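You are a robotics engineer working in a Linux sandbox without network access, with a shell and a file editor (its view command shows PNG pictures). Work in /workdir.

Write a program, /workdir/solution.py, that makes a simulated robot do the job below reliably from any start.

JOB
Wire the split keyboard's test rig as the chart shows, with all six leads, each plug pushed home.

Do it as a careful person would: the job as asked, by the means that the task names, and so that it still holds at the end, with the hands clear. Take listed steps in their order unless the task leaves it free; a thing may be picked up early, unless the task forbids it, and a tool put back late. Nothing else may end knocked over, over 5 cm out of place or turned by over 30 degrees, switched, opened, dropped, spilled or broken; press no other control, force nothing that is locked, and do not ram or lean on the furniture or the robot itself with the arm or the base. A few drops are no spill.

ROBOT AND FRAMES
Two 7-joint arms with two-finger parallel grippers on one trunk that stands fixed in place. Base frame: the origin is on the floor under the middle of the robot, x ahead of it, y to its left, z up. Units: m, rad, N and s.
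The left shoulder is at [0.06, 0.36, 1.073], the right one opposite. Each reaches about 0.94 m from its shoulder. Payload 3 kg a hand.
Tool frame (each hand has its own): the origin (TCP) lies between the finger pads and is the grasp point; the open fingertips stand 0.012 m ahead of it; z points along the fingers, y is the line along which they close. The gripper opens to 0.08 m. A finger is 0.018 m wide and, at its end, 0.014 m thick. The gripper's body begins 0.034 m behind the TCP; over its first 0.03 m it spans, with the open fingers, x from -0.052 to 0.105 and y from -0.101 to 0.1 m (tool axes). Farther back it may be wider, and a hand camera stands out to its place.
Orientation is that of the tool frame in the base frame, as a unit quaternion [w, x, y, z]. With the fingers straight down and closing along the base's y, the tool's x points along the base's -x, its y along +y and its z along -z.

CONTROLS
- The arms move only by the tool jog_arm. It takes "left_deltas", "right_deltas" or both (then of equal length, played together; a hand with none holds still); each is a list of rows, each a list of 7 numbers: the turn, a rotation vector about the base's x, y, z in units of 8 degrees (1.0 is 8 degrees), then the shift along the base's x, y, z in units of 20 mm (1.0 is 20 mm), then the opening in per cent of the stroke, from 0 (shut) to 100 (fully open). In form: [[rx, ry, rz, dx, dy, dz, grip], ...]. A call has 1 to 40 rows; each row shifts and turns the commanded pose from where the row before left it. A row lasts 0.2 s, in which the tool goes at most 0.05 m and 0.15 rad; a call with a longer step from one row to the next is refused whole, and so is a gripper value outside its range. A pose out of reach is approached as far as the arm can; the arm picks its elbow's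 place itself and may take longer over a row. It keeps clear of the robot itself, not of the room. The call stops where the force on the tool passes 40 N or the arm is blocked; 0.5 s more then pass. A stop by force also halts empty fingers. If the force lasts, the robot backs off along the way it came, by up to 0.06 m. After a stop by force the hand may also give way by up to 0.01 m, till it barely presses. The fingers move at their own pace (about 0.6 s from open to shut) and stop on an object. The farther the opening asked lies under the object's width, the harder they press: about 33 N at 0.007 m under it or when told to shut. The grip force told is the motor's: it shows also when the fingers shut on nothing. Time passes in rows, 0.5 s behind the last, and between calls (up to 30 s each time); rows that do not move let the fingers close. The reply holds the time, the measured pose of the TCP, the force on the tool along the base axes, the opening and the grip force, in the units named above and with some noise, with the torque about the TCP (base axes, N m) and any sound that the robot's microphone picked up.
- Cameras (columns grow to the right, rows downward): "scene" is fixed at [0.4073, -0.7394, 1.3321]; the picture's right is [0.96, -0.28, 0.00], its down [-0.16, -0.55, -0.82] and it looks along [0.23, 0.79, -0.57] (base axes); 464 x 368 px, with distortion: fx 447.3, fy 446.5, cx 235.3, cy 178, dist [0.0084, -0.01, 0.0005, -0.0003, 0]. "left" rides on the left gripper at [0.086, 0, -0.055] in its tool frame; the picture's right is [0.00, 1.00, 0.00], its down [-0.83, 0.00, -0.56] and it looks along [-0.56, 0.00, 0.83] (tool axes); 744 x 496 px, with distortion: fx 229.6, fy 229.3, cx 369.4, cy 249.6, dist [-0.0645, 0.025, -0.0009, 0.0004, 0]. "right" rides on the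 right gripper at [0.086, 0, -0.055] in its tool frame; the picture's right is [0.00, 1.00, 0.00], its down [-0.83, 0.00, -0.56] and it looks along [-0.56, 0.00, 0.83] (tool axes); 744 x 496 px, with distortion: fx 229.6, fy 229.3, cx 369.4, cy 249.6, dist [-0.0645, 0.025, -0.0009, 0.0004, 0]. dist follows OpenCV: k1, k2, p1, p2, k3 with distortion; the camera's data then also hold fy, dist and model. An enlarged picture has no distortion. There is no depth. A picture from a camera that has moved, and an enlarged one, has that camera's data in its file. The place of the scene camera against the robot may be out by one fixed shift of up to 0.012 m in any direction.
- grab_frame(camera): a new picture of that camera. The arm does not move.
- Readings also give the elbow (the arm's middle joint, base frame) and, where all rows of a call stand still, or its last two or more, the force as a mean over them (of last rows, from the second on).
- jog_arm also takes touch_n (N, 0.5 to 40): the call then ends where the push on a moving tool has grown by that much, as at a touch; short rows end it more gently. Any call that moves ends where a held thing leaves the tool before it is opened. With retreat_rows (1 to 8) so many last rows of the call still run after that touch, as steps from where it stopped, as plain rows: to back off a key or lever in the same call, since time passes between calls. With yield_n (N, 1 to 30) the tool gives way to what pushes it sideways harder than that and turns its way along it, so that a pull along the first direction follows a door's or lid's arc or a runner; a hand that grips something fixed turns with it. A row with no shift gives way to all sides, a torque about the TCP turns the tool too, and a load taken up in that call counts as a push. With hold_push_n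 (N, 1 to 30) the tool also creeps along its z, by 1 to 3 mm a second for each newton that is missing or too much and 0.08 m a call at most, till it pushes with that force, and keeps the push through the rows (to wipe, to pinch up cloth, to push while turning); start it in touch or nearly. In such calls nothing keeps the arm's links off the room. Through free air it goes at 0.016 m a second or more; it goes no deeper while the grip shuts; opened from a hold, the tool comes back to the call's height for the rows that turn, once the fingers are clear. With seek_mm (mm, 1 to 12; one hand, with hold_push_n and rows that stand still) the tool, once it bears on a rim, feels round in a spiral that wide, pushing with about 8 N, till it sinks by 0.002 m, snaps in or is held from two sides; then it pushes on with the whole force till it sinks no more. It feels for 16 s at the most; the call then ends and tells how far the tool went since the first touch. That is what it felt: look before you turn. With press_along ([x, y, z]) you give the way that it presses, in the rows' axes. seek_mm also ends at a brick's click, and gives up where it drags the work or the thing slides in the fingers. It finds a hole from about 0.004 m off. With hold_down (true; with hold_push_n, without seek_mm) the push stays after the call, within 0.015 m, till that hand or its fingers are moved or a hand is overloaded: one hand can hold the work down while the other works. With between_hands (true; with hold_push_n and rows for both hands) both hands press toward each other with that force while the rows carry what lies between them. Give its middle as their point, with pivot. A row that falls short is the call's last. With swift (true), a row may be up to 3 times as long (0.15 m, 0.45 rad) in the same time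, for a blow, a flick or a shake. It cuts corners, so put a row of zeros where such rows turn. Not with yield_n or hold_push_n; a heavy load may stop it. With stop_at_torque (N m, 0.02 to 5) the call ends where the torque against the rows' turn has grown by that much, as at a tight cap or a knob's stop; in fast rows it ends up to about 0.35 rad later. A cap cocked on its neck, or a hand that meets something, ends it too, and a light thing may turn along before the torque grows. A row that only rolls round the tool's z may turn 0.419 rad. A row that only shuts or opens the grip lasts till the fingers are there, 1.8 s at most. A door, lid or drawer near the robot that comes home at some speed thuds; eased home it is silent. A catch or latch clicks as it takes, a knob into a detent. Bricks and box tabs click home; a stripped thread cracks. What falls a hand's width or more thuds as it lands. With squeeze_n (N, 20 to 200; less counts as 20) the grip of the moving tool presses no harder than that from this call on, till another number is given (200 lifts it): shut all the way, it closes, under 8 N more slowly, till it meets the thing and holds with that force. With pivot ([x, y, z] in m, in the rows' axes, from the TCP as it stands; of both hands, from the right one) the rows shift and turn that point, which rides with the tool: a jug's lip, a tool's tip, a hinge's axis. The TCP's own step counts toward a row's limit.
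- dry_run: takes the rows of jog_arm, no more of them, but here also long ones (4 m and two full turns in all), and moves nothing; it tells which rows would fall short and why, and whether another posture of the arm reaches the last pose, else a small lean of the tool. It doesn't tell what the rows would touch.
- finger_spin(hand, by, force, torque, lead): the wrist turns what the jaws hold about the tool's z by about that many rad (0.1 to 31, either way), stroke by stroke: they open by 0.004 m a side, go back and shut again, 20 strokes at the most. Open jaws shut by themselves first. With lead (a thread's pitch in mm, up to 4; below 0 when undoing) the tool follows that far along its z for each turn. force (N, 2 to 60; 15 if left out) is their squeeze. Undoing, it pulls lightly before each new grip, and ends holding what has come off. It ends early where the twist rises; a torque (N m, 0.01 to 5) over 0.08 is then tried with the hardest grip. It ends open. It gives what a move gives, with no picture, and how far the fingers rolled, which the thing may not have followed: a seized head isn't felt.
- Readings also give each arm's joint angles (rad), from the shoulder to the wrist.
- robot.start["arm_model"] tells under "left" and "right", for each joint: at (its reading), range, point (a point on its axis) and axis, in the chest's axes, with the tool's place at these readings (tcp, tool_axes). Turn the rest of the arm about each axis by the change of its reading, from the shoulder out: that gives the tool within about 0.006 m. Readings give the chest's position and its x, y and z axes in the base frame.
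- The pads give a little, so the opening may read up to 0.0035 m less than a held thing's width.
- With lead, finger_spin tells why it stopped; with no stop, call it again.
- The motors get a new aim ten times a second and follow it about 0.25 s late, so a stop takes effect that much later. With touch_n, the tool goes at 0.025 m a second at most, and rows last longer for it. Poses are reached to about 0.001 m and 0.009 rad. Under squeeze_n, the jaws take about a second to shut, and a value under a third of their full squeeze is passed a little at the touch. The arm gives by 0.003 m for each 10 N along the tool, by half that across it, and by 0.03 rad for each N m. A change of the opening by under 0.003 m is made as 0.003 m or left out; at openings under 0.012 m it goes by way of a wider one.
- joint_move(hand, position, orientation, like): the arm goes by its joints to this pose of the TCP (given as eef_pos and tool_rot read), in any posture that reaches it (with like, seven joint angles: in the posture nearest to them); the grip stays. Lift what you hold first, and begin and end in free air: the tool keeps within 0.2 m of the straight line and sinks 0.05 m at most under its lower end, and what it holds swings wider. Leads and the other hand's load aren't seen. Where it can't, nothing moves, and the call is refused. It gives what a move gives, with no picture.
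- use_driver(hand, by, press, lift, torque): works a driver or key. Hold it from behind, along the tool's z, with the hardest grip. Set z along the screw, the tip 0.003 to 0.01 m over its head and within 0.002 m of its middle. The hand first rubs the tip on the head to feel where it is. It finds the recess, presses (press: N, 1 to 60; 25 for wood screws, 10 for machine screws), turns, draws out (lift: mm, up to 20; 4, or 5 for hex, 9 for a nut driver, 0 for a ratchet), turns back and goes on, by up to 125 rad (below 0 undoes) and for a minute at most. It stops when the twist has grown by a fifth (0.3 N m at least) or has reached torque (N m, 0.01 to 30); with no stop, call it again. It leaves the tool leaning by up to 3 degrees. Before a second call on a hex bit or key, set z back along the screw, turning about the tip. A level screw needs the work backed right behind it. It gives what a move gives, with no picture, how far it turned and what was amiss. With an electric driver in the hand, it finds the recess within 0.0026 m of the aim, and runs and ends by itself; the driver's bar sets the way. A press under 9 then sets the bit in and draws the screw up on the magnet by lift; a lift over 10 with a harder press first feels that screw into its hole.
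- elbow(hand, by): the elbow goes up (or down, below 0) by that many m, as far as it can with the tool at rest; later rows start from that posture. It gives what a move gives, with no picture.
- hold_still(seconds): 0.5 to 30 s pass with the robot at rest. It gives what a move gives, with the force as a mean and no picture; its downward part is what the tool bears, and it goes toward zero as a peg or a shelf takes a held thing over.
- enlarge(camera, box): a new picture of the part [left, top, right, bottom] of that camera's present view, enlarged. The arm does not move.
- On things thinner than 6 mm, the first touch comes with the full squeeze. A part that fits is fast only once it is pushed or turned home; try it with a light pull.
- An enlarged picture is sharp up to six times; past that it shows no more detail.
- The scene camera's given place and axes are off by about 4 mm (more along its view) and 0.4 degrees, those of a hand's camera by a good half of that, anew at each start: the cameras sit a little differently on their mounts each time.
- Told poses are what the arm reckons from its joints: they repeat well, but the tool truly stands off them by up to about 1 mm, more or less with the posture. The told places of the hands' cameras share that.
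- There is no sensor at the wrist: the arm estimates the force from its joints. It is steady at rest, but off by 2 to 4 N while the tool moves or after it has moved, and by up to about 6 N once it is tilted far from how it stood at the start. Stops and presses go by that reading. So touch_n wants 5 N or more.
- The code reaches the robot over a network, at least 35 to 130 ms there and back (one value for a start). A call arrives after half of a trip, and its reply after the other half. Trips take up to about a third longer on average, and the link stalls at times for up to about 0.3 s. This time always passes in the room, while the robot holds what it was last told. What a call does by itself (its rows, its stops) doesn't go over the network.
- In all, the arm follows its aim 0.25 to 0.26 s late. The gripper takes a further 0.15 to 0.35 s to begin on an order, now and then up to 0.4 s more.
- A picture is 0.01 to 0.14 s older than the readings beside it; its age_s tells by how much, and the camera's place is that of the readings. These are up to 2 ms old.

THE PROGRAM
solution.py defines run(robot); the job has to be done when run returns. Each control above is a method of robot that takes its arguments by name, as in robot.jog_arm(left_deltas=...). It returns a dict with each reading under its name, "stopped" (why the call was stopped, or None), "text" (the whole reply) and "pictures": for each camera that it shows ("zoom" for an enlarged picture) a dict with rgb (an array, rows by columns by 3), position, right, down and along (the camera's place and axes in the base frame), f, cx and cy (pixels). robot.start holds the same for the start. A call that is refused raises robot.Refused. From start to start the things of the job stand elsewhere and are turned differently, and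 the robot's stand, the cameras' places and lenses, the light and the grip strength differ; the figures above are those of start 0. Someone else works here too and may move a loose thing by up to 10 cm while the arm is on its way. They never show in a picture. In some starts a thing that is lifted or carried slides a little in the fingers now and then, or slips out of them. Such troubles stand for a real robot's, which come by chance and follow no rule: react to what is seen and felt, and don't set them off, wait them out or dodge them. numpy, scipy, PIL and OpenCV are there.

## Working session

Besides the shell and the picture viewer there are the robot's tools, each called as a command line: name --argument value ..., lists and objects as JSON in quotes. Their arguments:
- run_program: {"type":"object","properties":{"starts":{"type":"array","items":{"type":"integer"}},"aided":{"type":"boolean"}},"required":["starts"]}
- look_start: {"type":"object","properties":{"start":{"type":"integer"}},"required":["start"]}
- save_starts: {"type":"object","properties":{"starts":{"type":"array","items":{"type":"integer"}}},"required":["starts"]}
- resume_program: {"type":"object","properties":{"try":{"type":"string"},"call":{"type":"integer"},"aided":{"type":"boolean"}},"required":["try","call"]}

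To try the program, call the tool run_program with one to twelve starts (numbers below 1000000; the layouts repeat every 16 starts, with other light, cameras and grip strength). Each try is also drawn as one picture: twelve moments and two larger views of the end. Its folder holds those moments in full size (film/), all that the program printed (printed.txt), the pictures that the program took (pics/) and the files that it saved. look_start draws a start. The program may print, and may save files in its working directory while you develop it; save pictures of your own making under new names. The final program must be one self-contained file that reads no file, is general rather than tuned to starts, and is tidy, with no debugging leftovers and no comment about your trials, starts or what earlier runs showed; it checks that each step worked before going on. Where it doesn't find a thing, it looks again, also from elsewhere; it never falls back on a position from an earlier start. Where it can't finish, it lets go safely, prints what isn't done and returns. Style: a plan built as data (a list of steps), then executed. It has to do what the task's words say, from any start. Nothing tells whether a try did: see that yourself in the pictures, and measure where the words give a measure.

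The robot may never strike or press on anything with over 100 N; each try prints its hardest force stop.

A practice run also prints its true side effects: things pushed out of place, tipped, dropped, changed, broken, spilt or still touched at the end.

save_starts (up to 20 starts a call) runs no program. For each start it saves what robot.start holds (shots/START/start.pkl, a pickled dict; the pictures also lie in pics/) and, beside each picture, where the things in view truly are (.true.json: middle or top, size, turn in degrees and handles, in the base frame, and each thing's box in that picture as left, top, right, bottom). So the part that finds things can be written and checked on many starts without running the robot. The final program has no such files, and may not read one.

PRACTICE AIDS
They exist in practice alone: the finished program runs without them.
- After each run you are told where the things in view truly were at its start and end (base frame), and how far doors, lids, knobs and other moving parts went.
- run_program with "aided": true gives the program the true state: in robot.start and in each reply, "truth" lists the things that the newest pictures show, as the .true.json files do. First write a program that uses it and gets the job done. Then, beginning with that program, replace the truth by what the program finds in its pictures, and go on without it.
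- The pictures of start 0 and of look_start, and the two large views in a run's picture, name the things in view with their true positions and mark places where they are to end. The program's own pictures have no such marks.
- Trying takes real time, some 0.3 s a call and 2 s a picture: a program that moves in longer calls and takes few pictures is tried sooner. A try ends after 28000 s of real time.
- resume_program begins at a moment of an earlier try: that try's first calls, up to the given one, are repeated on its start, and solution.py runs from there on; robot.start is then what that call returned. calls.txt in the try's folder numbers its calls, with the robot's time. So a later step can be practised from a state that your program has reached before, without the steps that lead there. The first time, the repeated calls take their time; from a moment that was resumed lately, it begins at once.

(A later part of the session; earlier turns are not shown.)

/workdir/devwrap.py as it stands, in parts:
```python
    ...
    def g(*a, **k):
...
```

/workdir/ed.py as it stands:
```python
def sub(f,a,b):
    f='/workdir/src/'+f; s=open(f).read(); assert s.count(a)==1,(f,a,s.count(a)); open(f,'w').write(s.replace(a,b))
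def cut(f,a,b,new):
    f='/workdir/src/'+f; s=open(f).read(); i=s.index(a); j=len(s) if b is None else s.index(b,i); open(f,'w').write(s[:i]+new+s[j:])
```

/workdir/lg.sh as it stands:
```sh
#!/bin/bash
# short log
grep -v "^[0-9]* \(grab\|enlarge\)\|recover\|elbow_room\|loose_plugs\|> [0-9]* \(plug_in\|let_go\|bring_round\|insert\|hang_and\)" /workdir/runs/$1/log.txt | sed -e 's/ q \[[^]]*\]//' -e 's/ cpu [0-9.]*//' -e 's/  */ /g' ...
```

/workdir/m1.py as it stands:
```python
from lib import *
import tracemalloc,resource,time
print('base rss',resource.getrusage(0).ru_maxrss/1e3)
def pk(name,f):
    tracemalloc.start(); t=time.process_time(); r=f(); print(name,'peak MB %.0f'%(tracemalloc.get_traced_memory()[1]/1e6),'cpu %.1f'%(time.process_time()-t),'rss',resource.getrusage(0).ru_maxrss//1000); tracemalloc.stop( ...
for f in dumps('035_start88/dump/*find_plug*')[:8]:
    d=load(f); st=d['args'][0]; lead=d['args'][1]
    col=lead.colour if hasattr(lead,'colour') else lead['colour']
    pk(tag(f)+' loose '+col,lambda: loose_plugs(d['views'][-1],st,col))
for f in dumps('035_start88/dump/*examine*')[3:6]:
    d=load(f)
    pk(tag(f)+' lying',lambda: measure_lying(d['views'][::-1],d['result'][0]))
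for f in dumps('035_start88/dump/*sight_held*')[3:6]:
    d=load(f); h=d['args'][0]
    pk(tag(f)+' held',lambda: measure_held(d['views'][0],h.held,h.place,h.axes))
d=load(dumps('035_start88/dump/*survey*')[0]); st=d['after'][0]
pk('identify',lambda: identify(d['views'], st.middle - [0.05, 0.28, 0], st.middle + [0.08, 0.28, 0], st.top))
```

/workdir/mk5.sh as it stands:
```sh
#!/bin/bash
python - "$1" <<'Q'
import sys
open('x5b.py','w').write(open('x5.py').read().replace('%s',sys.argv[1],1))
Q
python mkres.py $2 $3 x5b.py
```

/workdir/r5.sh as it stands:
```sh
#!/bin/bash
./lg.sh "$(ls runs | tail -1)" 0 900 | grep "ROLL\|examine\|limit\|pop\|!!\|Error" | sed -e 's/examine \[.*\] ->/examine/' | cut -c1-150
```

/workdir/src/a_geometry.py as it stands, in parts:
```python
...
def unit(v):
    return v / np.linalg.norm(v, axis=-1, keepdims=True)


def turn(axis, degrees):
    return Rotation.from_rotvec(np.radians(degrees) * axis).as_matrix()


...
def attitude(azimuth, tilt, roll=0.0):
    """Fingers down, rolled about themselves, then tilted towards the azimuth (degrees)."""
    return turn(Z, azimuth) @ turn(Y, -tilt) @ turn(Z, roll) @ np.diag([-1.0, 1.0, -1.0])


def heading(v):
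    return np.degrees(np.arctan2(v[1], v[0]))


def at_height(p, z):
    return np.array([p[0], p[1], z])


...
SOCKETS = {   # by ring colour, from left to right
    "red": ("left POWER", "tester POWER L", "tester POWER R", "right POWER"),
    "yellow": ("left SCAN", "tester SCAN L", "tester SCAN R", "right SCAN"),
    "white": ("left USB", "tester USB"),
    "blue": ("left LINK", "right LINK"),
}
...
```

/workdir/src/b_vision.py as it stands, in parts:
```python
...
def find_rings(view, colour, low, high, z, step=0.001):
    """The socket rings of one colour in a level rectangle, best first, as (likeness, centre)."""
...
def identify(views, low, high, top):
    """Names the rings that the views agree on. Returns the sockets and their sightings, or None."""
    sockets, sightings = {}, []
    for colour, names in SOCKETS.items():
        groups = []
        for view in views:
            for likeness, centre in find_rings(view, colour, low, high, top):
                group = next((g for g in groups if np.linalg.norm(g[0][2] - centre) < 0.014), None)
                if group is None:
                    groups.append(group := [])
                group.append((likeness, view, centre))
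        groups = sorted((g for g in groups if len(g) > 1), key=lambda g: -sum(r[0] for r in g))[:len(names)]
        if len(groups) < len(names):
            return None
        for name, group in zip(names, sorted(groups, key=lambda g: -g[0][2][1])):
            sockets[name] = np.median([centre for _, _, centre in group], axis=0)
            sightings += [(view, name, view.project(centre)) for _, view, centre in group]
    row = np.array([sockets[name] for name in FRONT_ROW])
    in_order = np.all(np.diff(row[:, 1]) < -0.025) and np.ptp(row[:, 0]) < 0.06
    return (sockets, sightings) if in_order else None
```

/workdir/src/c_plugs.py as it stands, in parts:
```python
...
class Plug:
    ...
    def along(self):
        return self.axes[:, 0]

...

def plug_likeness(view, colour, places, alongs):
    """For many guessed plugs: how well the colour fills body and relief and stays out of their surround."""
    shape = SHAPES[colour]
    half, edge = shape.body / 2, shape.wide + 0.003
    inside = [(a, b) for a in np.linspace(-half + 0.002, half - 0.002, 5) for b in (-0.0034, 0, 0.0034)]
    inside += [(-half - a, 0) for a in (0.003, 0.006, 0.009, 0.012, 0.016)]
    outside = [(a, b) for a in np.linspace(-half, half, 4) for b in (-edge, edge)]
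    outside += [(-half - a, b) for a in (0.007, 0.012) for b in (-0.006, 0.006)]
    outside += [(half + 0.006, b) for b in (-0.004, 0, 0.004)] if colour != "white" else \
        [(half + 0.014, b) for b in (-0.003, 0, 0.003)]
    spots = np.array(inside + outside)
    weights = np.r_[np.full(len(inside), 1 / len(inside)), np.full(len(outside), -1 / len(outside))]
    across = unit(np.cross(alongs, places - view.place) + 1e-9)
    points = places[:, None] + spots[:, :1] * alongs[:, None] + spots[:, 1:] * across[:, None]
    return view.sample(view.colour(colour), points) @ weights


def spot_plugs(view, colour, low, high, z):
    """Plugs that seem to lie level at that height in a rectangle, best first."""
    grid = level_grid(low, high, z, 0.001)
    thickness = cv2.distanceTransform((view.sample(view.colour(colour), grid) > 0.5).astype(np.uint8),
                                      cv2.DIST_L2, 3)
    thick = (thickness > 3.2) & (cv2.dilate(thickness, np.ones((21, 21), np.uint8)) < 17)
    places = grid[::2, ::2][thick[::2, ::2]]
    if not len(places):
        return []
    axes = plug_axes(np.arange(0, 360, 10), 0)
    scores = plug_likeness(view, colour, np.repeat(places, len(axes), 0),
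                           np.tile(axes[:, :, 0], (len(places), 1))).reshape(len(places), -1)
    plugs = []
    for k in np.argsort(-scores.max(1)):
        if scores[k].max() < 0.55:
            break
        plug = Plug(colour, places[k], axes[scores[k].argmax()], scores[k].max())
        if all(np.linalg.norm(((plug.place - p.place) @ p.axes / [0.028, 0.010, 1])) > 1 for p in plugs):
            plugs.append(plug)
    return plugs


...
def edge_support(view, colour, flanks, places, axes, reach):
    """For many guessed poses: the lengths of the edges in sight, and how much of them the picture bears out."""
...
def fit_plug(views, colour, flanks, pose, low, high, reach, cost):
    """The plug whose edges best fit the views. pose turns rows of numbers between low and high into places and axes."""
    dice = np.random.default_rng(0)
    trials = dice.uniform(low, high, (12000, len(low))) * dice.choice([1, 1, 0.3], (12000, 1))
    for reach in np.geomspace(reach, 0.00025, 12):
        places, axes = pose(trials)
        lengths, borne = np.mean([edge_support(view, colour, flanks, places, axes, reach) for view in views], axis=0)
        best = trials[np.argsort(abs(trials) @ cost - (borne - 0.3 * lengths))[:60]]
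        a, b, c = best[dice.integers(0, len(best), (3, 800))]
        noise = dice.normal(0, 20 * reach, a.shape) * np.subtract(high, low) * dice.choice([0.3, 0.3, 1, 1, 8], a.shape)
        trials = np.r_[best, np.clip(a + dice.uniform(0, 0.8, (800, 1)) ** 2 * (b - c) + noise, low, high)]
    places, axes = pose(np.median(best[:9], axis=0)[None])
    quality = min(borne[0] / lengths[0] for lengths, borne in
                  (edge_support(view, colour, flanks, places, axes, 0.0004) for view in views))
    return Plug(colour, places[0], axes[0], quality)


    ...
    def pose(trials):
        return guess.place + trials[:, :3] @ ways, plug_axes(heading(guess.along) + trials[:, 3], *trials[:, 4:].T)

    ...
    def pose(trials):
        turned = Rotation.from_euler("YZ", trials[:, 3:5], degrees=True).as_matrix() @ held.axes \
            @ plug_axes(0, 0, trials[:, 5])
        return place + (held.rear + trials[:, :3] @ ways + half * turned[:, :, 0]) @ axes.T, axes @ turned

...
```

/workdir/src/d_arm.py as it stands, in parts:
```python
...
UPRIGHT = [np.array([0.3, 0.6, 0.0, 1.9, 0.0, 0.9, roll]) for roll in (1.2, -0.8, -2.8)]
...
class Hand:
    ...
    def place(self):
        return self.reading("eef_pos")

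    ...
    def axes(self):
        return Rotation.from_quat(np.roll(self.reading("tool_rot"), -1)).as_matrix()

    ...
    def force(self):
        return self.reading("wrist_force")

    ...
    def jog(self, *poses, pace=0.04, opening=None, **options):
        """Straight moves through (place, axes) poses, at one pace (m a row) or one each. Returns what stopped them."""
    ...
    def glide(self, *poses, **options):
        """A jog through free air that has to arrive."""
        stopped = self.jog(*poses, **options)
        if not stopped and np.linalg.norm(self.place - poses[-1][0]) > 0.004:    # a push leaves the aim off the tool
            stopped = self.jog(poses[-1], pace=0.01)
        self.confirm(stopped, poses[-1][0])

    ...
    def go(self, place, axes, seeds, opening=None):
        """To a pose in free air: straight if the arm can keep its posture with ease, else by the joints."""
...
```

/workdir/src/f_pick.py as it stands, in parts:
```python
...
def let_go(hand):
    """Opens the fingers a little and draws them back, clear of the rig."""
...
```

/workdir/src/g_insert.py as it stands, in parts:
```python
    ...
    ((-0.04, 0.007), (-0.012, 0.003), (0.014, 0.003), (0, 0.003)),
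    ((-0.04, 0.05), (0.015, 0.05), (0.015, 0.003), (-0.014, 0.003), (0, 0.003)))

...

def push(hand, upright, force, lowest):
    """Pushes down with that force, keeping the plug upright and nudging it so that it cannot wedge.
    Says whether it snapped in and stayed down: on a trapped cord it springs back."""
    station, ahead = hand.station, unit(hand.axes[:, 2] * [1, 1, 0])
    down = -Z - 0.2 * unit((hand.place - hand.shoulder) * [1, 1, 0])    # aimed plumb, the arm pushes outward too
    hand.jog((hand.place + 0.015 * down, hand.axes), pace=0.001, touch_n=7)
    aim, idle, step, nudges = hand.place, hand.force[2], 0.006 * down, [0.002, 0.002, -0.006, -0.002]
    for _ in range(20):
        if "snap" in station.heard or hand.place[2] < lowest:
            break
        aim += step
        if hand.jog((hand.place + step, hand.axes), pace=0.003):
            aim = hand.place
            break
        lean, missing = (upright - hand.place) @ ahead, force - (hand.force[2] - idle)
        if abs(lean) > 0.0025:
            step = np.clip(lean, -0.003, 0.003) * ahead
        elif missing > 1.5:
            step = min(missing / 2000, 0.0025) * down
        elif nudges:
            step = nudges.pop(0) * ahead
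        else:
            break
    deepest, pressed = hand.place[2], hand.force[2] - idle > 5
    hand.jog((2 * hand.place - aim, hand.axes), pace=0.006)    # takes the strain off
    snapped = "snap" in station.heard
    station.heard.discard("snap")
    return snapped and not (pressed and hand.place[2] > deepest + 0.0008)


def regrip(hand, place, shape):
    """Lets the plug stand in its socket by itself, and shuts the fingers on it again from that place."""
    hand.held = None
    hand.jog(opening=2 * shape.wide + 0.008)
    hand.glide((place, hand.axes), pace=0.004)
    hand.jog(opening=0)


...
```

```bash
cd /workdir && python - <<'P'
from ed import *
# memory
sub('c_plugs.py','''def plug_likeness(view, colour, places, alongs):
    """For many guessed plugs: how well the colour fills body and relief and stays out of their surround."""''','''def plug_likeness(view, colour, places, along):
    """For many guessed places of a plug: how well the colour fills body and relief and stays out of their surround."""''')
sub('c_plugs.py','''    across = unit(np.cross(alongs, places - view.place) + 1e-9)
    points = places[:, None] + spots[:, :1] * alongs[:, None] + spots[:, 1:] * across[:, None]''','''    across = unit(np.cross(along, places - view.place) + 1e-9)
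    points = places[:, None] + spots[:, :1] * along + spots[:, 1:] * across[:, None]''')
sub('c_plugs.py','''    scores = plug_likeness(view, colour, np.repeat(places, len(axes), 0),
                           np.tile(axes[:, :, 0], (len(places), 1))).reshape(len(places), -1)''','''    scores = np.stack([plug_likeness(view, colour, places, along) for along in axes[:, :, 0]], 1)''')
sub('c_plugs.py','''    dice = np.random.default_rng(0)
    trials =''','''    def merit(batch):
        lengths, borne = np.mean([edge_support(view, colour, flanks, *pose(batch), reach) for view in views], axis=0)
        return borne - 0.3 * lengths - abs(batch) @ cost

    dice = np.random.default_rng(0)
    trials =''')
sub('c_plugs.py','''        places, axes = pose(trials)
        lengths, borne = np.mean([edge_support(view, colour, flanks, places, axes, reach) for view in views], axis=0)
        best = trials[np.argsort(abs(trials) @ cost - (borne - 0.3 * lengths))[:60]]
''','''        merits = np.concatenate([merit(trials[first:first + 1000]) for first in range(0, len(trials), 1000)])
        best = trials[np.argsort(-merits)[:60]]
''')
sub('b_vision.py','''    sockets, sightings = {}, []
    for colour, names in SOCKETS.items():
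        groups = []
        for view in views:
            for likeness, centre in find_rings(view, colour, low, high, top):
                group = next((g for g in groups if np.linalg.norm(g[0][2] - centre) < 0.014), None)
                if group is None:
                    groups.append(group := [])
                group.append((likeness, view, centre))
''','''    sockets, sightings, rings = {}, [], {colour: [] for colour in SOCKETS}
    for view in views:
        for colour in SOCKETS:
            rings[colour] += [(likeness, view, centre) for likeness, centre in find_rings(view, colour, low, high, top)]
        view.maps.clear()
    for colour, names in SOCKETS.items():
        groups = []
        for ring in rings[colour]:
            group = next((g for g in groups if np.linalg.norm(g[0][2] - ring[2]) < 0.014), None)
            if group is None:
                groups.append(group := [])
            group.append(ring)
''')
# a true snap lets the plug drop
cut('g_insert.py','def push(','def regrip','''def push(hand, upright, force, lowest):
    """Pushes down with that force, keeping the plug upright and nudging it so that it cannot wedge.
    Says whether it dropped with a snap and stayed down: a trapped cord stops it, and lifts it again."""
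    station, ahead = hand.station, unit(hand.axes[:, 2] * [1, 1, 0])
    down = -Z - 0.2 * unit((hand.place - hand.shoulder) * [1, 1, 0])    # aimed plumb, the arm pushes outward too
    before = np.inf if "snap" in station.heard else hand.place[2]
    hand.jog((hand.place + 0.015 * down, hand.axes), pace=0.001, touch_n=7)
    aim, idle, step, nudges = hand.place, hand.force[2], 0.006 * down, [0.002, 0.002, -0.006, -0.002]
    for _ in range(20):
        if "snap" in station.heard or hand.place[2] < lowest:
            break
        aim, before = aim + step, hand.place[2]
        if hand.jog((hand.place + step, hand.axes), pace=0.003):
            aim = hand.place
            break
        lean, missing = (upright - hand.place) @ ahead, force - (hand.force[2] - idle)
        if abs(lean) > 0.0025:
            step = np.clip(lean, -0.003, 0.003) * ahead
        elif missing > 1.5:
            step = min(missing / 2000, 0.0025) * down
        elif nudges:
            step = nudges.pop(0) * ahead
        else:
            break
    deepest, pressed = hand.place[2], hand.force[2] - idle > 5
    hand.jog((2 * hand.place - aim, hand.axes), pace=0.006)    # takes the strain off
    snapped = "snap" in station.heard
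    station.heard.discard("snap")
    sprang_back = pressed and hand.place[2] > deepest + 0.0008
    return snapped and hand.place[2] < before - 0.0007 and not sprang_back


''')
sub('g_insert.py','''    ((-0.04, 0.05), (0.015, 0.05), (0.015, 0.003), (-0.014, 0.003), (0, 0.003)))''','''    ((-0.04, 0.05), (0.015, 0.05), (0.015, 0.003), (-0.014, 0.003), (0, 0.003)),
    ((-0.04, 0.05), (0.012, 0.05), (0.012, 0.003), (-0.055, 0.003), (-0.055, 0.05), (0, 0.05), (0, 0.004)))''')
P
python m1.py | cut -c1-70 | sed -n '1p;6p;10p;13p;16p'
cat >> x5.py <<'P'
        if kind == 'lay':
            az, d, head, tw = amount
            anchor = lead.anchor(station); out = turn(Z, az) @ -X
            spot = at_height(anchor + d * out, station.bench); held = hand.held
            hand.glide((at_height(p, station.top + 0.07), A), pace=0.02)
            for h in (0, head):
                tool = attitude(heading(out) + h + 180 * (held.along[0] > 0), 0)
                over = at_height(spot - tool @ held.place, station.top + 0.07)
                hand.go(over, tool, UPRIGHT)
            if tw: hand.jog((over + 0.03 * Z, turn(tool @ held.along, tw) @ tool)); hand.jog((over, tool))
            q = at_height(over, station.bench + 0.018)
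            hand.glide((q + 0.025 * Z, tool), pace=0.02); hand.jog((q, tool), pace=0.003, touch_n=7)
            let_go(hand); lead.laid = spot
P
./mk5.sh "[('taut',(0,0.22,0.30,0.08)),('lay',(0,0.14,0,0)),('lay',(15,0.18,80,0)),('lay',(-15,0.18,-80,0)),('lay',(0,0.21,0,100)),('lay',(0,0.21,0,-100))]" 035_start82 238_find_plug
```

```text
base rss 97.396
035_88:175 loose white peak MB 35 cpu 0.1 rss 138
035_88:153 lying peak MB 29 cpu 1.3 rss 138
035_88:162 held peak MB 22 cpu 0.6 rss 140
identify peak MB 30 cpu 0.7 rss 148
1653 lines
```

resume_program --try "035_start82" --call 235

```text
start 82: the program ran to its end; ended at 616 s after 94 calls; force stops 0; side effects: none; picture: runs/037_start82/film.png
truly, at the start (base frame, m): yellow scan lead middle [0.58, 0.218, 0.743]; yellow plug middle [0.686, 0.242, 0.745], turned -88.0 degrees; yellow plug middle [0.687, 0.2, 0.745], turned -88.0 degrees; red power lead middle [0.599, 0.111, 0.743]; red plug middle [0.703, 0.138, 0.746], turned -87.0 degrees; red plug middle [0.705, 0.096, 0.746], turned -87.0 degrees; blue link lead middle [0.597, 0.046, 0.743]; blue plug middle [0.704, 0.065, 0.745], turned -91.0 degrees; blue plug middle [0.703, 0.023, 0.745], turned -91.0 degrees; white usb lead middle [0.613, -0.085, 0.745]; white plug middle [0.705, -0.034, 0.744], turned -72.0 degrees; white plug middle [0.718, -0.075, 0.744], turned -72.0 degrees; red power lead middle [0.519, -0.074, 0.742]; red plug middle [0.625, -0.062, 0.746], turned -95.0 degrees; red plug middle [0.621, -0.103, 0.746], turned -95.0 degrees; yellow scan lead middle [0.557, -0.216, 0.743]
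truly, at the end (base frame, m): yellow scan lead middle [0.58, 0.218, 0.743]; yellow plug middle [0.686, 0.242, 0.745], turned -88.0 degrees; yellow plug middle [0.687, 0.2, 0.745], turned -88.0 degrees; red power lead middle [0.828, 0.121, 0.82]; red plug middle [0.833, 0.014, 0.793], turned 81.0 degrees; red plug middle [0.791, 0.212, 0.793], turned -3.0 degrees; blue link lead middle [0.596, 0.048, 0.743]; blue plug middle [0.704, 0.065, 0.745], turned -91.0 degrees; blue plug middle [0.702, 0.031, 0.746], turned -90.0 degrees; white usb lead middle [0.72, 0.005, 0.779]; white plug middle [0.791, -0.01, 0.795], turned 92.0 degrees; white plug middle [0.609, 0.032, 0.749], turned 25.0 degrees; red power lead middle [0.827, -0.14, 0.814]; red plug middle [0.791, -0.227, 0.793], turned -170.0 degrees; red plug middle [0.833, -0.034, 0.793], turned 102.0 degrees; yellow scan lead middle [0.557, -0.216, 0.743]
```

```bash
cd /workdir && ./r5.sh
```

```text
 > 10 examine [<white [ 0.5382 -0.0185 0.7482] az-164 p1.6 r-91 q0.84> .]
 !! ROLL 88.61859803460509 next taut (0, 0.22, 0.3, 0.08)
 > 30 examine [<white [ 0.5656 -0.0084 0.7505] az-151 p12.0 r-91 q0.83> .]
 !! ROLL 88.56457701682837 next lay (0, 0.14, 0, 0)
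 > 51 examine [<white [ 0.6408 -0.0049 0.7522] az-132 p21.6 r92 q0.79> .]
 !! ROLL -88.22766729647098 next lay (15, 0.18, 80, 0)
 > 72 examine [<white [ 0.6195 -0.0554 0.7511] az-112 p19.0 r95 q0.71> .]
 !! ROLL -85.3633006071776 next lay (-15, 0.18, -80, 0)
 > 94 examine [<white [0.6076 0.0339 0.7493] az119 p9.7 r22 q0.75> .]
 !! ROLL 22.349139107141628 next lay (0, 0.21, 0, 100)
```

```bash
cd /workdir && cat src/f_pick.py
```

```text
# ---------------------------------------------------------------- taking a plug

GRIP_BACK = 0.0175   # the grip, behind the body's front
GRIP_DEPTH = 0.0085  # the plug's axis, ahead of the TCP
CORD_HEIGHT = 0.004
TAUT = 0.30          # this far from its lead's socket, a plug draws the cord nearly straight
ARM_ROOM = 0.47      # nearer to its shoulder than this, an arm cannot lay a lead


@dataclass
class Lead:
    colour: str
    ends: tuple                 # its two sockets
    laid: np.ndarray = None     # where a plug of it was last laid down
    tippings: int = 0           # how often a plug of it was found on its edge

    def anchor(self, station):
        """The mouth of the socket that already holds this lead, if there is one."""
        return next((station.sockets[end] for end in self.ends if end in station.filled), None)

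    def onward(self, station, socket):
        """Along y, the way from this socket to the lead's other one."""
        return np.sign(sum(station.sockets[end][1] - station.sockets[socket][1] for end in self.ends))


def grip_angles(socket, anchored):
    """Between fingers and plug, best first. Over the back row the hand has to slope; over a rising cord it must not."""
    if socket not in FRONT_ROW:
        return 62, 65, 68
    return (75, 79, 70) if anchored else (72, 76, 68)


def nominal_hold(colour, angle):
    along = turn(Y, -angle) @ Z
    place = GRIP_DEPTH * Z + along * (GRIP_BACK - SHAPES[colour].body / 2)
    return Plug(colour, place, np.c_[along, Y, np.cross(along, Y)])


def plugging_attitude(hand, held, socket):
    """The hand's attitude that sets the held plug upright in the socket, with its joint angles and their strain."""
    station = hand.station
    first, last = station.row(socket)[[0, -1]]
    swings = np.array([0, 6, -6, 12, -12, 18, -18] if held.is_round else [0, 2, -2, 4, -4])
    along = unit(held.along * [1, 0, 1])
    across = Y if held.is_round else unit(held.axes[:, 1] - along * (along @ held.axes[:, 1]))
    in_hand = np.array([along, across, np.cross(along, across)])
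    for lean in (0, 2, 4, 6):    # a slight lean lifts the hand off the box's edge
        tools = turn(Y, lean) @ plug_axes(heading(first - last) + 90 + swings, 90) @ in_hand
        places = station.sockets[socket] + [0.002, 0, -held.shape.pin] - tools @ held.tip
        joints, strain = hand.postures(places, tools, WRIST_OVER, 2 * held.shape.wide + 0.008)
        strain += abs(swings) / 30 + lean / 10
        if np.isfinite(strain).any():
            break
    best = strain.argmin()
    return tools[best], joints[best], strain[best]


def choose_hand(station, lead, socket, spot):
    """The hand that most easily reaches both the socket and the plug's place."""
    hold = nominal_hold(lead.colour, grip_angles(socket, lead.anchor(station) is not None)[0])

    def effort(hand):
        reach = hand.postures(at_height(spot, station.top + 0.06)[None], attitude(0, 15)[None], UPRIGHT, 0.02)[1][0]
        parked = abs(hand.place[1]) > PARKED[1] - 0.02
        return min(plugging_attitude(hand, hold, socket)[2], 10) + reach + 0.15 * parked - SIDE[hand.name] * spot[1]

    return take_turn(station, min(station.hands.values(), key=effort).name)


def cord_cover(view, points, colours=SOCKETS):
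    return np.max([view.sample(view.colour(name), points) for name in colours], axis=0)


def cover_beside(view, plug, bench, behind):
    """How much other leads cover the bench beside a finger-wide piece of the plug: (distances, shares)."""
    along, across = unit(plug.along * [1, 1, 0]), unit(np.cross(Z, plug.along))
    ahead, aside = np.meshgrid(np.linspace(-0.01, 0.01, 21) - behind, np.arange(0.0025, 0.028, 0.001))
    cover = 0
    for sign in (-1, 1):
        edge = at_height(plug.place, bench + CORD_HEIGHT / 2) + sign * plug.shape.wide * across
        points = edge + ahead[..., None] * along + sign * aside[..., None] * across
        passing = abs(unit(np.cross(points - view.place, plug.along)) @ (plug.place - view.place))
        cover += (cord_cover(view, points) * (passing > plug.shape.wide + 0.003)).mean(1)    # seen past the plug
    return aside[:, 0], cover


def elbow_room(view, plug, bench):
    """How far to both sides of the plug's body the bench is bare of cords."""
    aside, cover = cover_beside(view, plug, bench, 0.005)
    return aside[np.argmax(np.r_[cover[:-1] > 0.15, True])]


def look_down(hand, y, azimuth):
    """A picture of the bench in front of the rig."""
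    x, _, top = hand.station.middle
    tilt, ahead = (-10, -0.16) if azimuth == 0 else (0, -0.15)
    hand.go(np.array([x + ahead, y, top + 0.13]), attitude(azimuth, tilt), UPRIGHT, STROKE)
    return hand.picture()


def loose_plugs(view, station, colour):
    x, y, _ = station.middle
    low, high = max(view.place[1] - 0.25, y - 0.36), min(view.place[1] + 0.25, y + 0.36)
    plugs = spot_plugs(view, colour, (x - 0.33, low), (x + 0.05, high), station.bench + SHAPES[colour].thin)
    return [plug for plug in plugs
            if plug.quality > 0.72 and (plug.place[0] < x - 0.015 or abs(plug.place[1] - y) > 0.26)
            and sum(np.linalg.norm(plug.place - mirage) < 0.015 for mirage in station.mirages) < 2]


def find_plug(station, lead, socket):
    """Looks for the plug that is to go into the socket. Returns a rough pose, and the view of the bench."""
    anchor, (x, y, _) = lead.anchor(station), station.middle
    between = np.mean([station.sockets[end][1] for end in lead.ends])
    spot = np.array([x - 0.12, between, station.bench]) if lead.laid is None else lead.laid
    hand = choose_hand(station, lead, socket, spot)
    facing = 0 if anchor is None else 180
    for shift, azimuth in ((0, facing), (0, 180 - facing), (0.12, 0), (-0.12, 0), (0.24, 0), (-0.24, 0)):
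        if abs(spot[1] + shift - y) > 0.3:
            continue
        view = look_down(hand, spot[1] + shift, azimuth)
        plugs = loose_plugs(view, station, lead.colour)
        if anchor is not None:
            plugs = [plug for plug in plugs if np.linalg.norm(plug.place - anchor) < 0.33]
        if plugs:
            break
    else:
        raise Setback(f"no loose {lead.colour} plug was found")
    plugs = [plug for plug in plugs if plug.quality > max(p.quality for p in plugs) - 0.2]

    def doubt(plug):    # two plugs side by side are those of a lead that has not been touched yet
        twins = sum(np.linalg.norm(p.place - plug.place) < 0.07 and p.along @ plug.along > 0.95 for p in plugs)
        return np.linalg.norm(plug.place - spot) - 0.06 * plug.along @ unit(plug.place - anchor) + 0.2 * twins

    if anchor is not None:
        return min(plugs, key=doubt), view
    if lead.laid is None and len(SOCKETS[lead.colour]) > 2:    # of two like leads, the one on this side
        spot = max(plugs, key=lambda plug: (between - y) * plug.place[1]).place
    nearest = min(plugs, key=lambda plug: np.linalg.norm(plug.place - spot))
    pair = [plug for plug in plugs if np.linalg.norm(plug.place - nearest.place) < 0.08]
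    return max(pair, key=lambda p: min(elbow_room(view, p, station.bench), 0.021)
               + 0.02 * lead.onward(station, socket) * p.place[1]), view


def examine(hand, guess):
    """Measures a lying plug from two sides. Returns it, or None, and the view from most nearly above."""
    station, axes, views = hand.station, attitude(heading(guess.along), 8), []
    over = guess.place + 0.06 * guess.along + 0.09 * Z
    inward = axes[:, 1] * np.sign(axes[:, 1] @ (station.middle - 0.2 * X - over))
    places = over + np.outer([0.07, -0.005], inward)
    foremost = places[:, 0].max() + (HAND_BODY @ axes[0]).max()
    for place in places - X * max(foremost - station.middle[0] + 0.01, 0):    # cords arch over the rig
        hand.go(place, axes, UPRIGHT, STROKE)
        views.insert(0, hand.picture(guess.place, 0.045))
    seen = spot_plugs(views[0], guess.colour, guess.place - 0.035, guess.place + 0.035, guess.place[2])
    if seen:
        plug = measure_lying(views, min(seen, key=lambda p: np.linalg.norm(p.place - guess.place) - 0.03 * p.quality))
        if plug.quality > 0.45:
            return plug, views[0]
    station.mirages.append(guess.place)
    return None, views[0]


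def lowest_fingertip(place, axes, gap):
    return (place + np.concatenate(finger_corners(gap)) @ axes.T)[:, 2].min()


def grasp_pose(station, plug, angle):
    """The hand's pose for gripping a lying plug, with the camera on the cord's side."""
    across = unit(np.cross(Z, plug.along))
    fingers = np.cos(np.radians(angle)) * plug.along + np.sin(np.radians(angle)) * np.cross(across, plug.along)
    axes = np.c_[np.cross(across, fingers), across, fingers]
    place = plug.place + plug.along * (plug.shape.body / 2 - GRIP_BACK) - GRIP_DEPTH * fingers
    place[2] += 0.005 * np.sin(np.radians(abs(plug.roll)))    # room to press it flat
    return place + Z * max(station.bench - 0.0005 - lowest_fingertip(place, axes, 0.02), 0), axes


def come_down(hand, place, axes, opening, slack):
    """Lowers the open fingers gently; what they land on, they roll aside by spreading. Says whether they got down."""
    for _ in range(2):
        hand.glide((place + 0.018 * Z, axes), pace=0.015)
        if hand.opening != opening:
            hand.jog(opening=opening)
        hand.jog((place + 0.004 * Z, axes), (place, axes), pace=(0.003, 0.001), touch_n=7)
        if hand.place[2] < place[2] + slack:
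            return True
        hand.jog((hand.place - 0.0015 * Z, axes))
        hand.jog(opening=opening + 0.04)
    return False


def close_on(hand, plug, place, axes, seeds, opening, gaps, slack=0.003):
    """Shuts the fingers around the plug. Says whether they now hold it, by the gap they leave."""
    try:
        hand.go(place + 0.06 * Z, axes, seeds, opening)
    except Refusal:
        return False
    if come_down(hand, place, axes, opening, slack):
        hand.jog(opening=0)
        held = plug.moved(-hand.axes.T @ hand.place, hand.axes.T).centred()
        if hand.gap > gaps[1] and not plug.is_round:    # caught by its edges, it rolls flat when pressed on the bench
            for step in (-0.013, 0.013):
                hand.jog((hand.place + step * Z, hand.axes), pace=0.003)
        if gaps[0] < hand.gap < gaps[1]:
            hand.hold(held)
            return True
        hand.jog(opening=opening)
    hand.glide((place + 0.06 * Z, axes), pace=0.015)
    return False


def grip_for_plugging(hand, lead, socket, plug, room):
    """Says whether the plug could be gripped at an angle that suits the socket."""
    width = 2 * plug.shape.wide
    opening = width + 2 * np.clip(room - 0.016, 0.004, 0.009)
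    anchored = lead.anchor(hand.station) is not None
    seeds = TURNED_BACK if anchored else UPRIGHT    # turning the long way round would wind an anchored cord up
    for angle in grip_angles(socket, anchored):
        place, axes = grasp_pose(hand.station, plug, angle)
        if np.isfinite(hand.postures(place[None], axes[None], seeds, opening)[1][0]) and \
                np.isfinite(plugging_attitude(hand, nominal_hold(lead.colour, angle), socket)[2]):
            gaps = width - 0.0028, width + (0.0006 if plug.is_round else -0.0002)
            return close_on(hand, plug, place, axes, seeds, opening, gaps)
    return False


def grip_for_shifting(hand, plug, view):
    """Pinches the plug somewhere along its length, above the cords around it, or else its own cord."""
    bench, opening = hand.station.bench, 2 * plug.shape.wide + 0.008
    tools = np.array([attitude(heading(plug.along) + half_turn, 0) for half_turn in (0, 180)])

    def crowding(behind):
        aside, cover = cover_beside(view, plug, bench, behind)
        return cover[aside < 0.019].mean() + 4 * abs(behind)

    for behind in sorted((0, 0.012, -0.012, 0.023), key=crowding) + [0.04, 0.06]:
        place = plug.place - behind * plug.along + (GRIP_DEPTH - 0.001) * Z
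        lowest, gaps = (CORD_HEIGHT, (0.005, opening - 0.003)) if behind < 0.03 else (0, (0.0008, 0.005))
        place[2] = max(place[2] - CORD_HEIGHT + lowest, bench + lowest + 0.0115)
        slack = max(plug.place[2] + plug.shape.thin * (behind < 0.02) + 0.01 - place[2], 0.003)
        joints, strain = hand.postures(np.array([place, place]), tools, UPRIGHT, opening)
        best = np.argmin(strain + abs(joints[:, 6] - hand.kinematics.range[6].mean()))    # room to turn both ways
        if np.isfinite(strain[best]) and close_on(hand, plug, place, tools[best], UPRIGHT, opening, gaps, slack):
            return True
    return False


def free_spot(view, hand, colour, wished, room, leeway, lying=None):
    """Where near the wished place a plug can lie with that much room from the other leads."""
    station = hand.station
    grid = level_grid(wished - [0.12, 0.25, 0], wished + [0.12, 0.25, 0], station.bench + CORD_HEIGHT / 2, 0.0015)
    cover = cord_cover(view, grid, [name for name in SOCKETS if name != colour])
    if lying is not None:
        beside = abs((grid - lying.place) @ unit(np.cross(Z, lying.along))) > 0.02
        cover = np.maximum(cover, beside * cord_cover(view, grid, [colour]))
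    free = 0.0015 * cv2.distanceTransform((cv2.blur(cover, (3, 3)) < 0.4).astype(np.uint8), cv2.DIST_L2, 3)
    offset, detour = grid - station.middle, abs(grid - wished)
    barred = (abs(offset[..., 0] + 0.155) > 0.085) | (abs(offset[..., 1]) > 0.25) | (detour > [0.07, leeway, 1]).any(-1)
    cramped = np.maximum(ARM_ROOM - np.linalg.norm((grid - hand.shoulder)[..., :2], axis=-1), 0)
    crowded = 0.25 * np.maximum(1 - free / room, 0) + 0.6 * np.maximum(1 - free / 0.028, 0)
    cost = crowded + np.linalg.norm(detour * [1.8, 1, 0], axis=-1) + barred + 20 * cramped
    return grid.reshape(-1, 3)[cost.argmin()]


def resting_place(hand, lead, lying):
    """Where the held plug is best laid with its cord drawn out, and a point that it is to point away from.
    The cord's twist decides how a flat plug comes to rest, so one that stays on its edge goes elsewhere each time."""
    station, anchor, here = hand.station, lead.anchor(hand.station), hand.place[1]
    x, y, _ = station.middle
    tipped = lying and lying.is_tipped
    if anchor is not None:
        aside = (0.14, 0, -0.14, 0)[lead.tippings % 4] if tipped else np.clip(here - anchor[1], -0.1, 0.1)
        return np.array([x - (0.22 if tipped else 0.205), anchor[1] + aside, station.bench]), anchor
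    if lying and not (tipped and lead.tippings % 2 == 0):
        pointing = 1 if lying.along[0] > -0.3 else -1
        wished = np.array([x - 0.1475 + 0.0575 * pointing, np.clip(here, y - 0.2, y + 0.2), station.bench])
        return wished, wished - pointing * X
    tail = np.array([x - 0.15, here if lead.laid is None else lead.laid[1], station.bench])
    return tail + np.copysign(0.18, y - tail[1]) * Y, tail


def lay_down(hand, lead, view=None, lying=None):
    """Lays the held plug on a free part of the bench, so that it can be gripped for plugging in."""
    station, held, anchored = hand.station, hand.held, lead.anchor(hand.station) is not None
    wished, tail = resting_place(hand, lead, lying)
    tilt = np.clip(np.degrees(np.arcsin(held.along[2])), 0, 25) * (lying is None)

    def hold_over(point):
        tool = attitude(heading(point - tail) + 180 * (held.along[0] > 0), tilt)
        over = at_height(point - tool @ held.place, station.top + 0.07)
        hand.glide((at_height(hand.place, max(hand.place[2], over[2])), hand.axes), pace=0.02)
        if hand.can_glide((over, hand.axes)):
            hand.glide((over, hand.axes), pace=0.02)
        hand.go(over, tool, UPRIGHT)
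        return over, tool

    if view is None:
        hold_over(wished)
        view = hand.picture()
    spot = free_spot(view, hand, lead.colour, wished, 0.036, 0.12 if anchored else 0.2, lying)
    above, axes = hold_over(spot)
    outward = (spot - tail) * [1, 1, 0]
    if anchored and lying and lying.is_tipped:    # draws the curl out of the cord
        hand.jog((above + TAUT * unit(outward) - outward - 0.03 * Z, axes), pace=0.005, touch_n=7)
    place = at_height(above, station.bench + 0.018)
    hand.glide((above, axes), (place + 0.025 * Z, axes), pace=0.02)
    hand.jog((place, axes), pace=0.003, touch_n=7)
    if lying or anchored or lead.laid is None:    # else its mate lies better, and comes next
        lead.laid = spot
    let_go(hand)


def let_go(hand):
    """Opens the fingers a little and draws them back, clear of the rig."""
    station, width, hand.held = hand.station, hand.gap, None
    hand.jog(opening=min(max(width, 0.011) + 0.01, STROKE))
    back = hand.place - 0.035 * hand.axes[:, 2]
    if hand.axes[2, 2] < -0.65:
        hand.jog((back, hand.axes), (at_height(back, max(back[2], station.top + 0.06)), hand.axes), pace=(0.012, 0.03))
    else:
        away = np.array([min(back[0], station.middle[0] - 0.11), back[1], station.top + 0.07])
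        hand.jog((back, hand.axes), (away, hand.axes), (away + 0.07 * Z, hand.axes), pace=(0.012, 0.025, 0.035))


def pick_up(station, lead, socket):
    """Grips the plug for this socket, first shifting it if it lies awkwardly. Returns the hand."""
    shifts = 0
    for _ in range(6):
        if "pop" in station.heard:
            raise Setback("a plug was pulled out")
        guess, bench_view = find_plug(station, lead, socket)
        hand = choose_hand(station, lead, socket, guess.place)
        plug, view = examine(hand, guess)
        if plug is None:
            continue
        room = elbow_room(view, plug, station.bench)
        if plug.is_tipped:
            lead.tippings += 1
        elif (room > 0.017 or shifts > 1) and grip_for_plugging(hand, lead, socket, plug, room):
            return hand
        if grip_for_shifting(hand, plug, view):
            lay_down(hand, lead, bench_view, plug)
        shifts += 1
    raise Setback("the plug could not be gripped")
```

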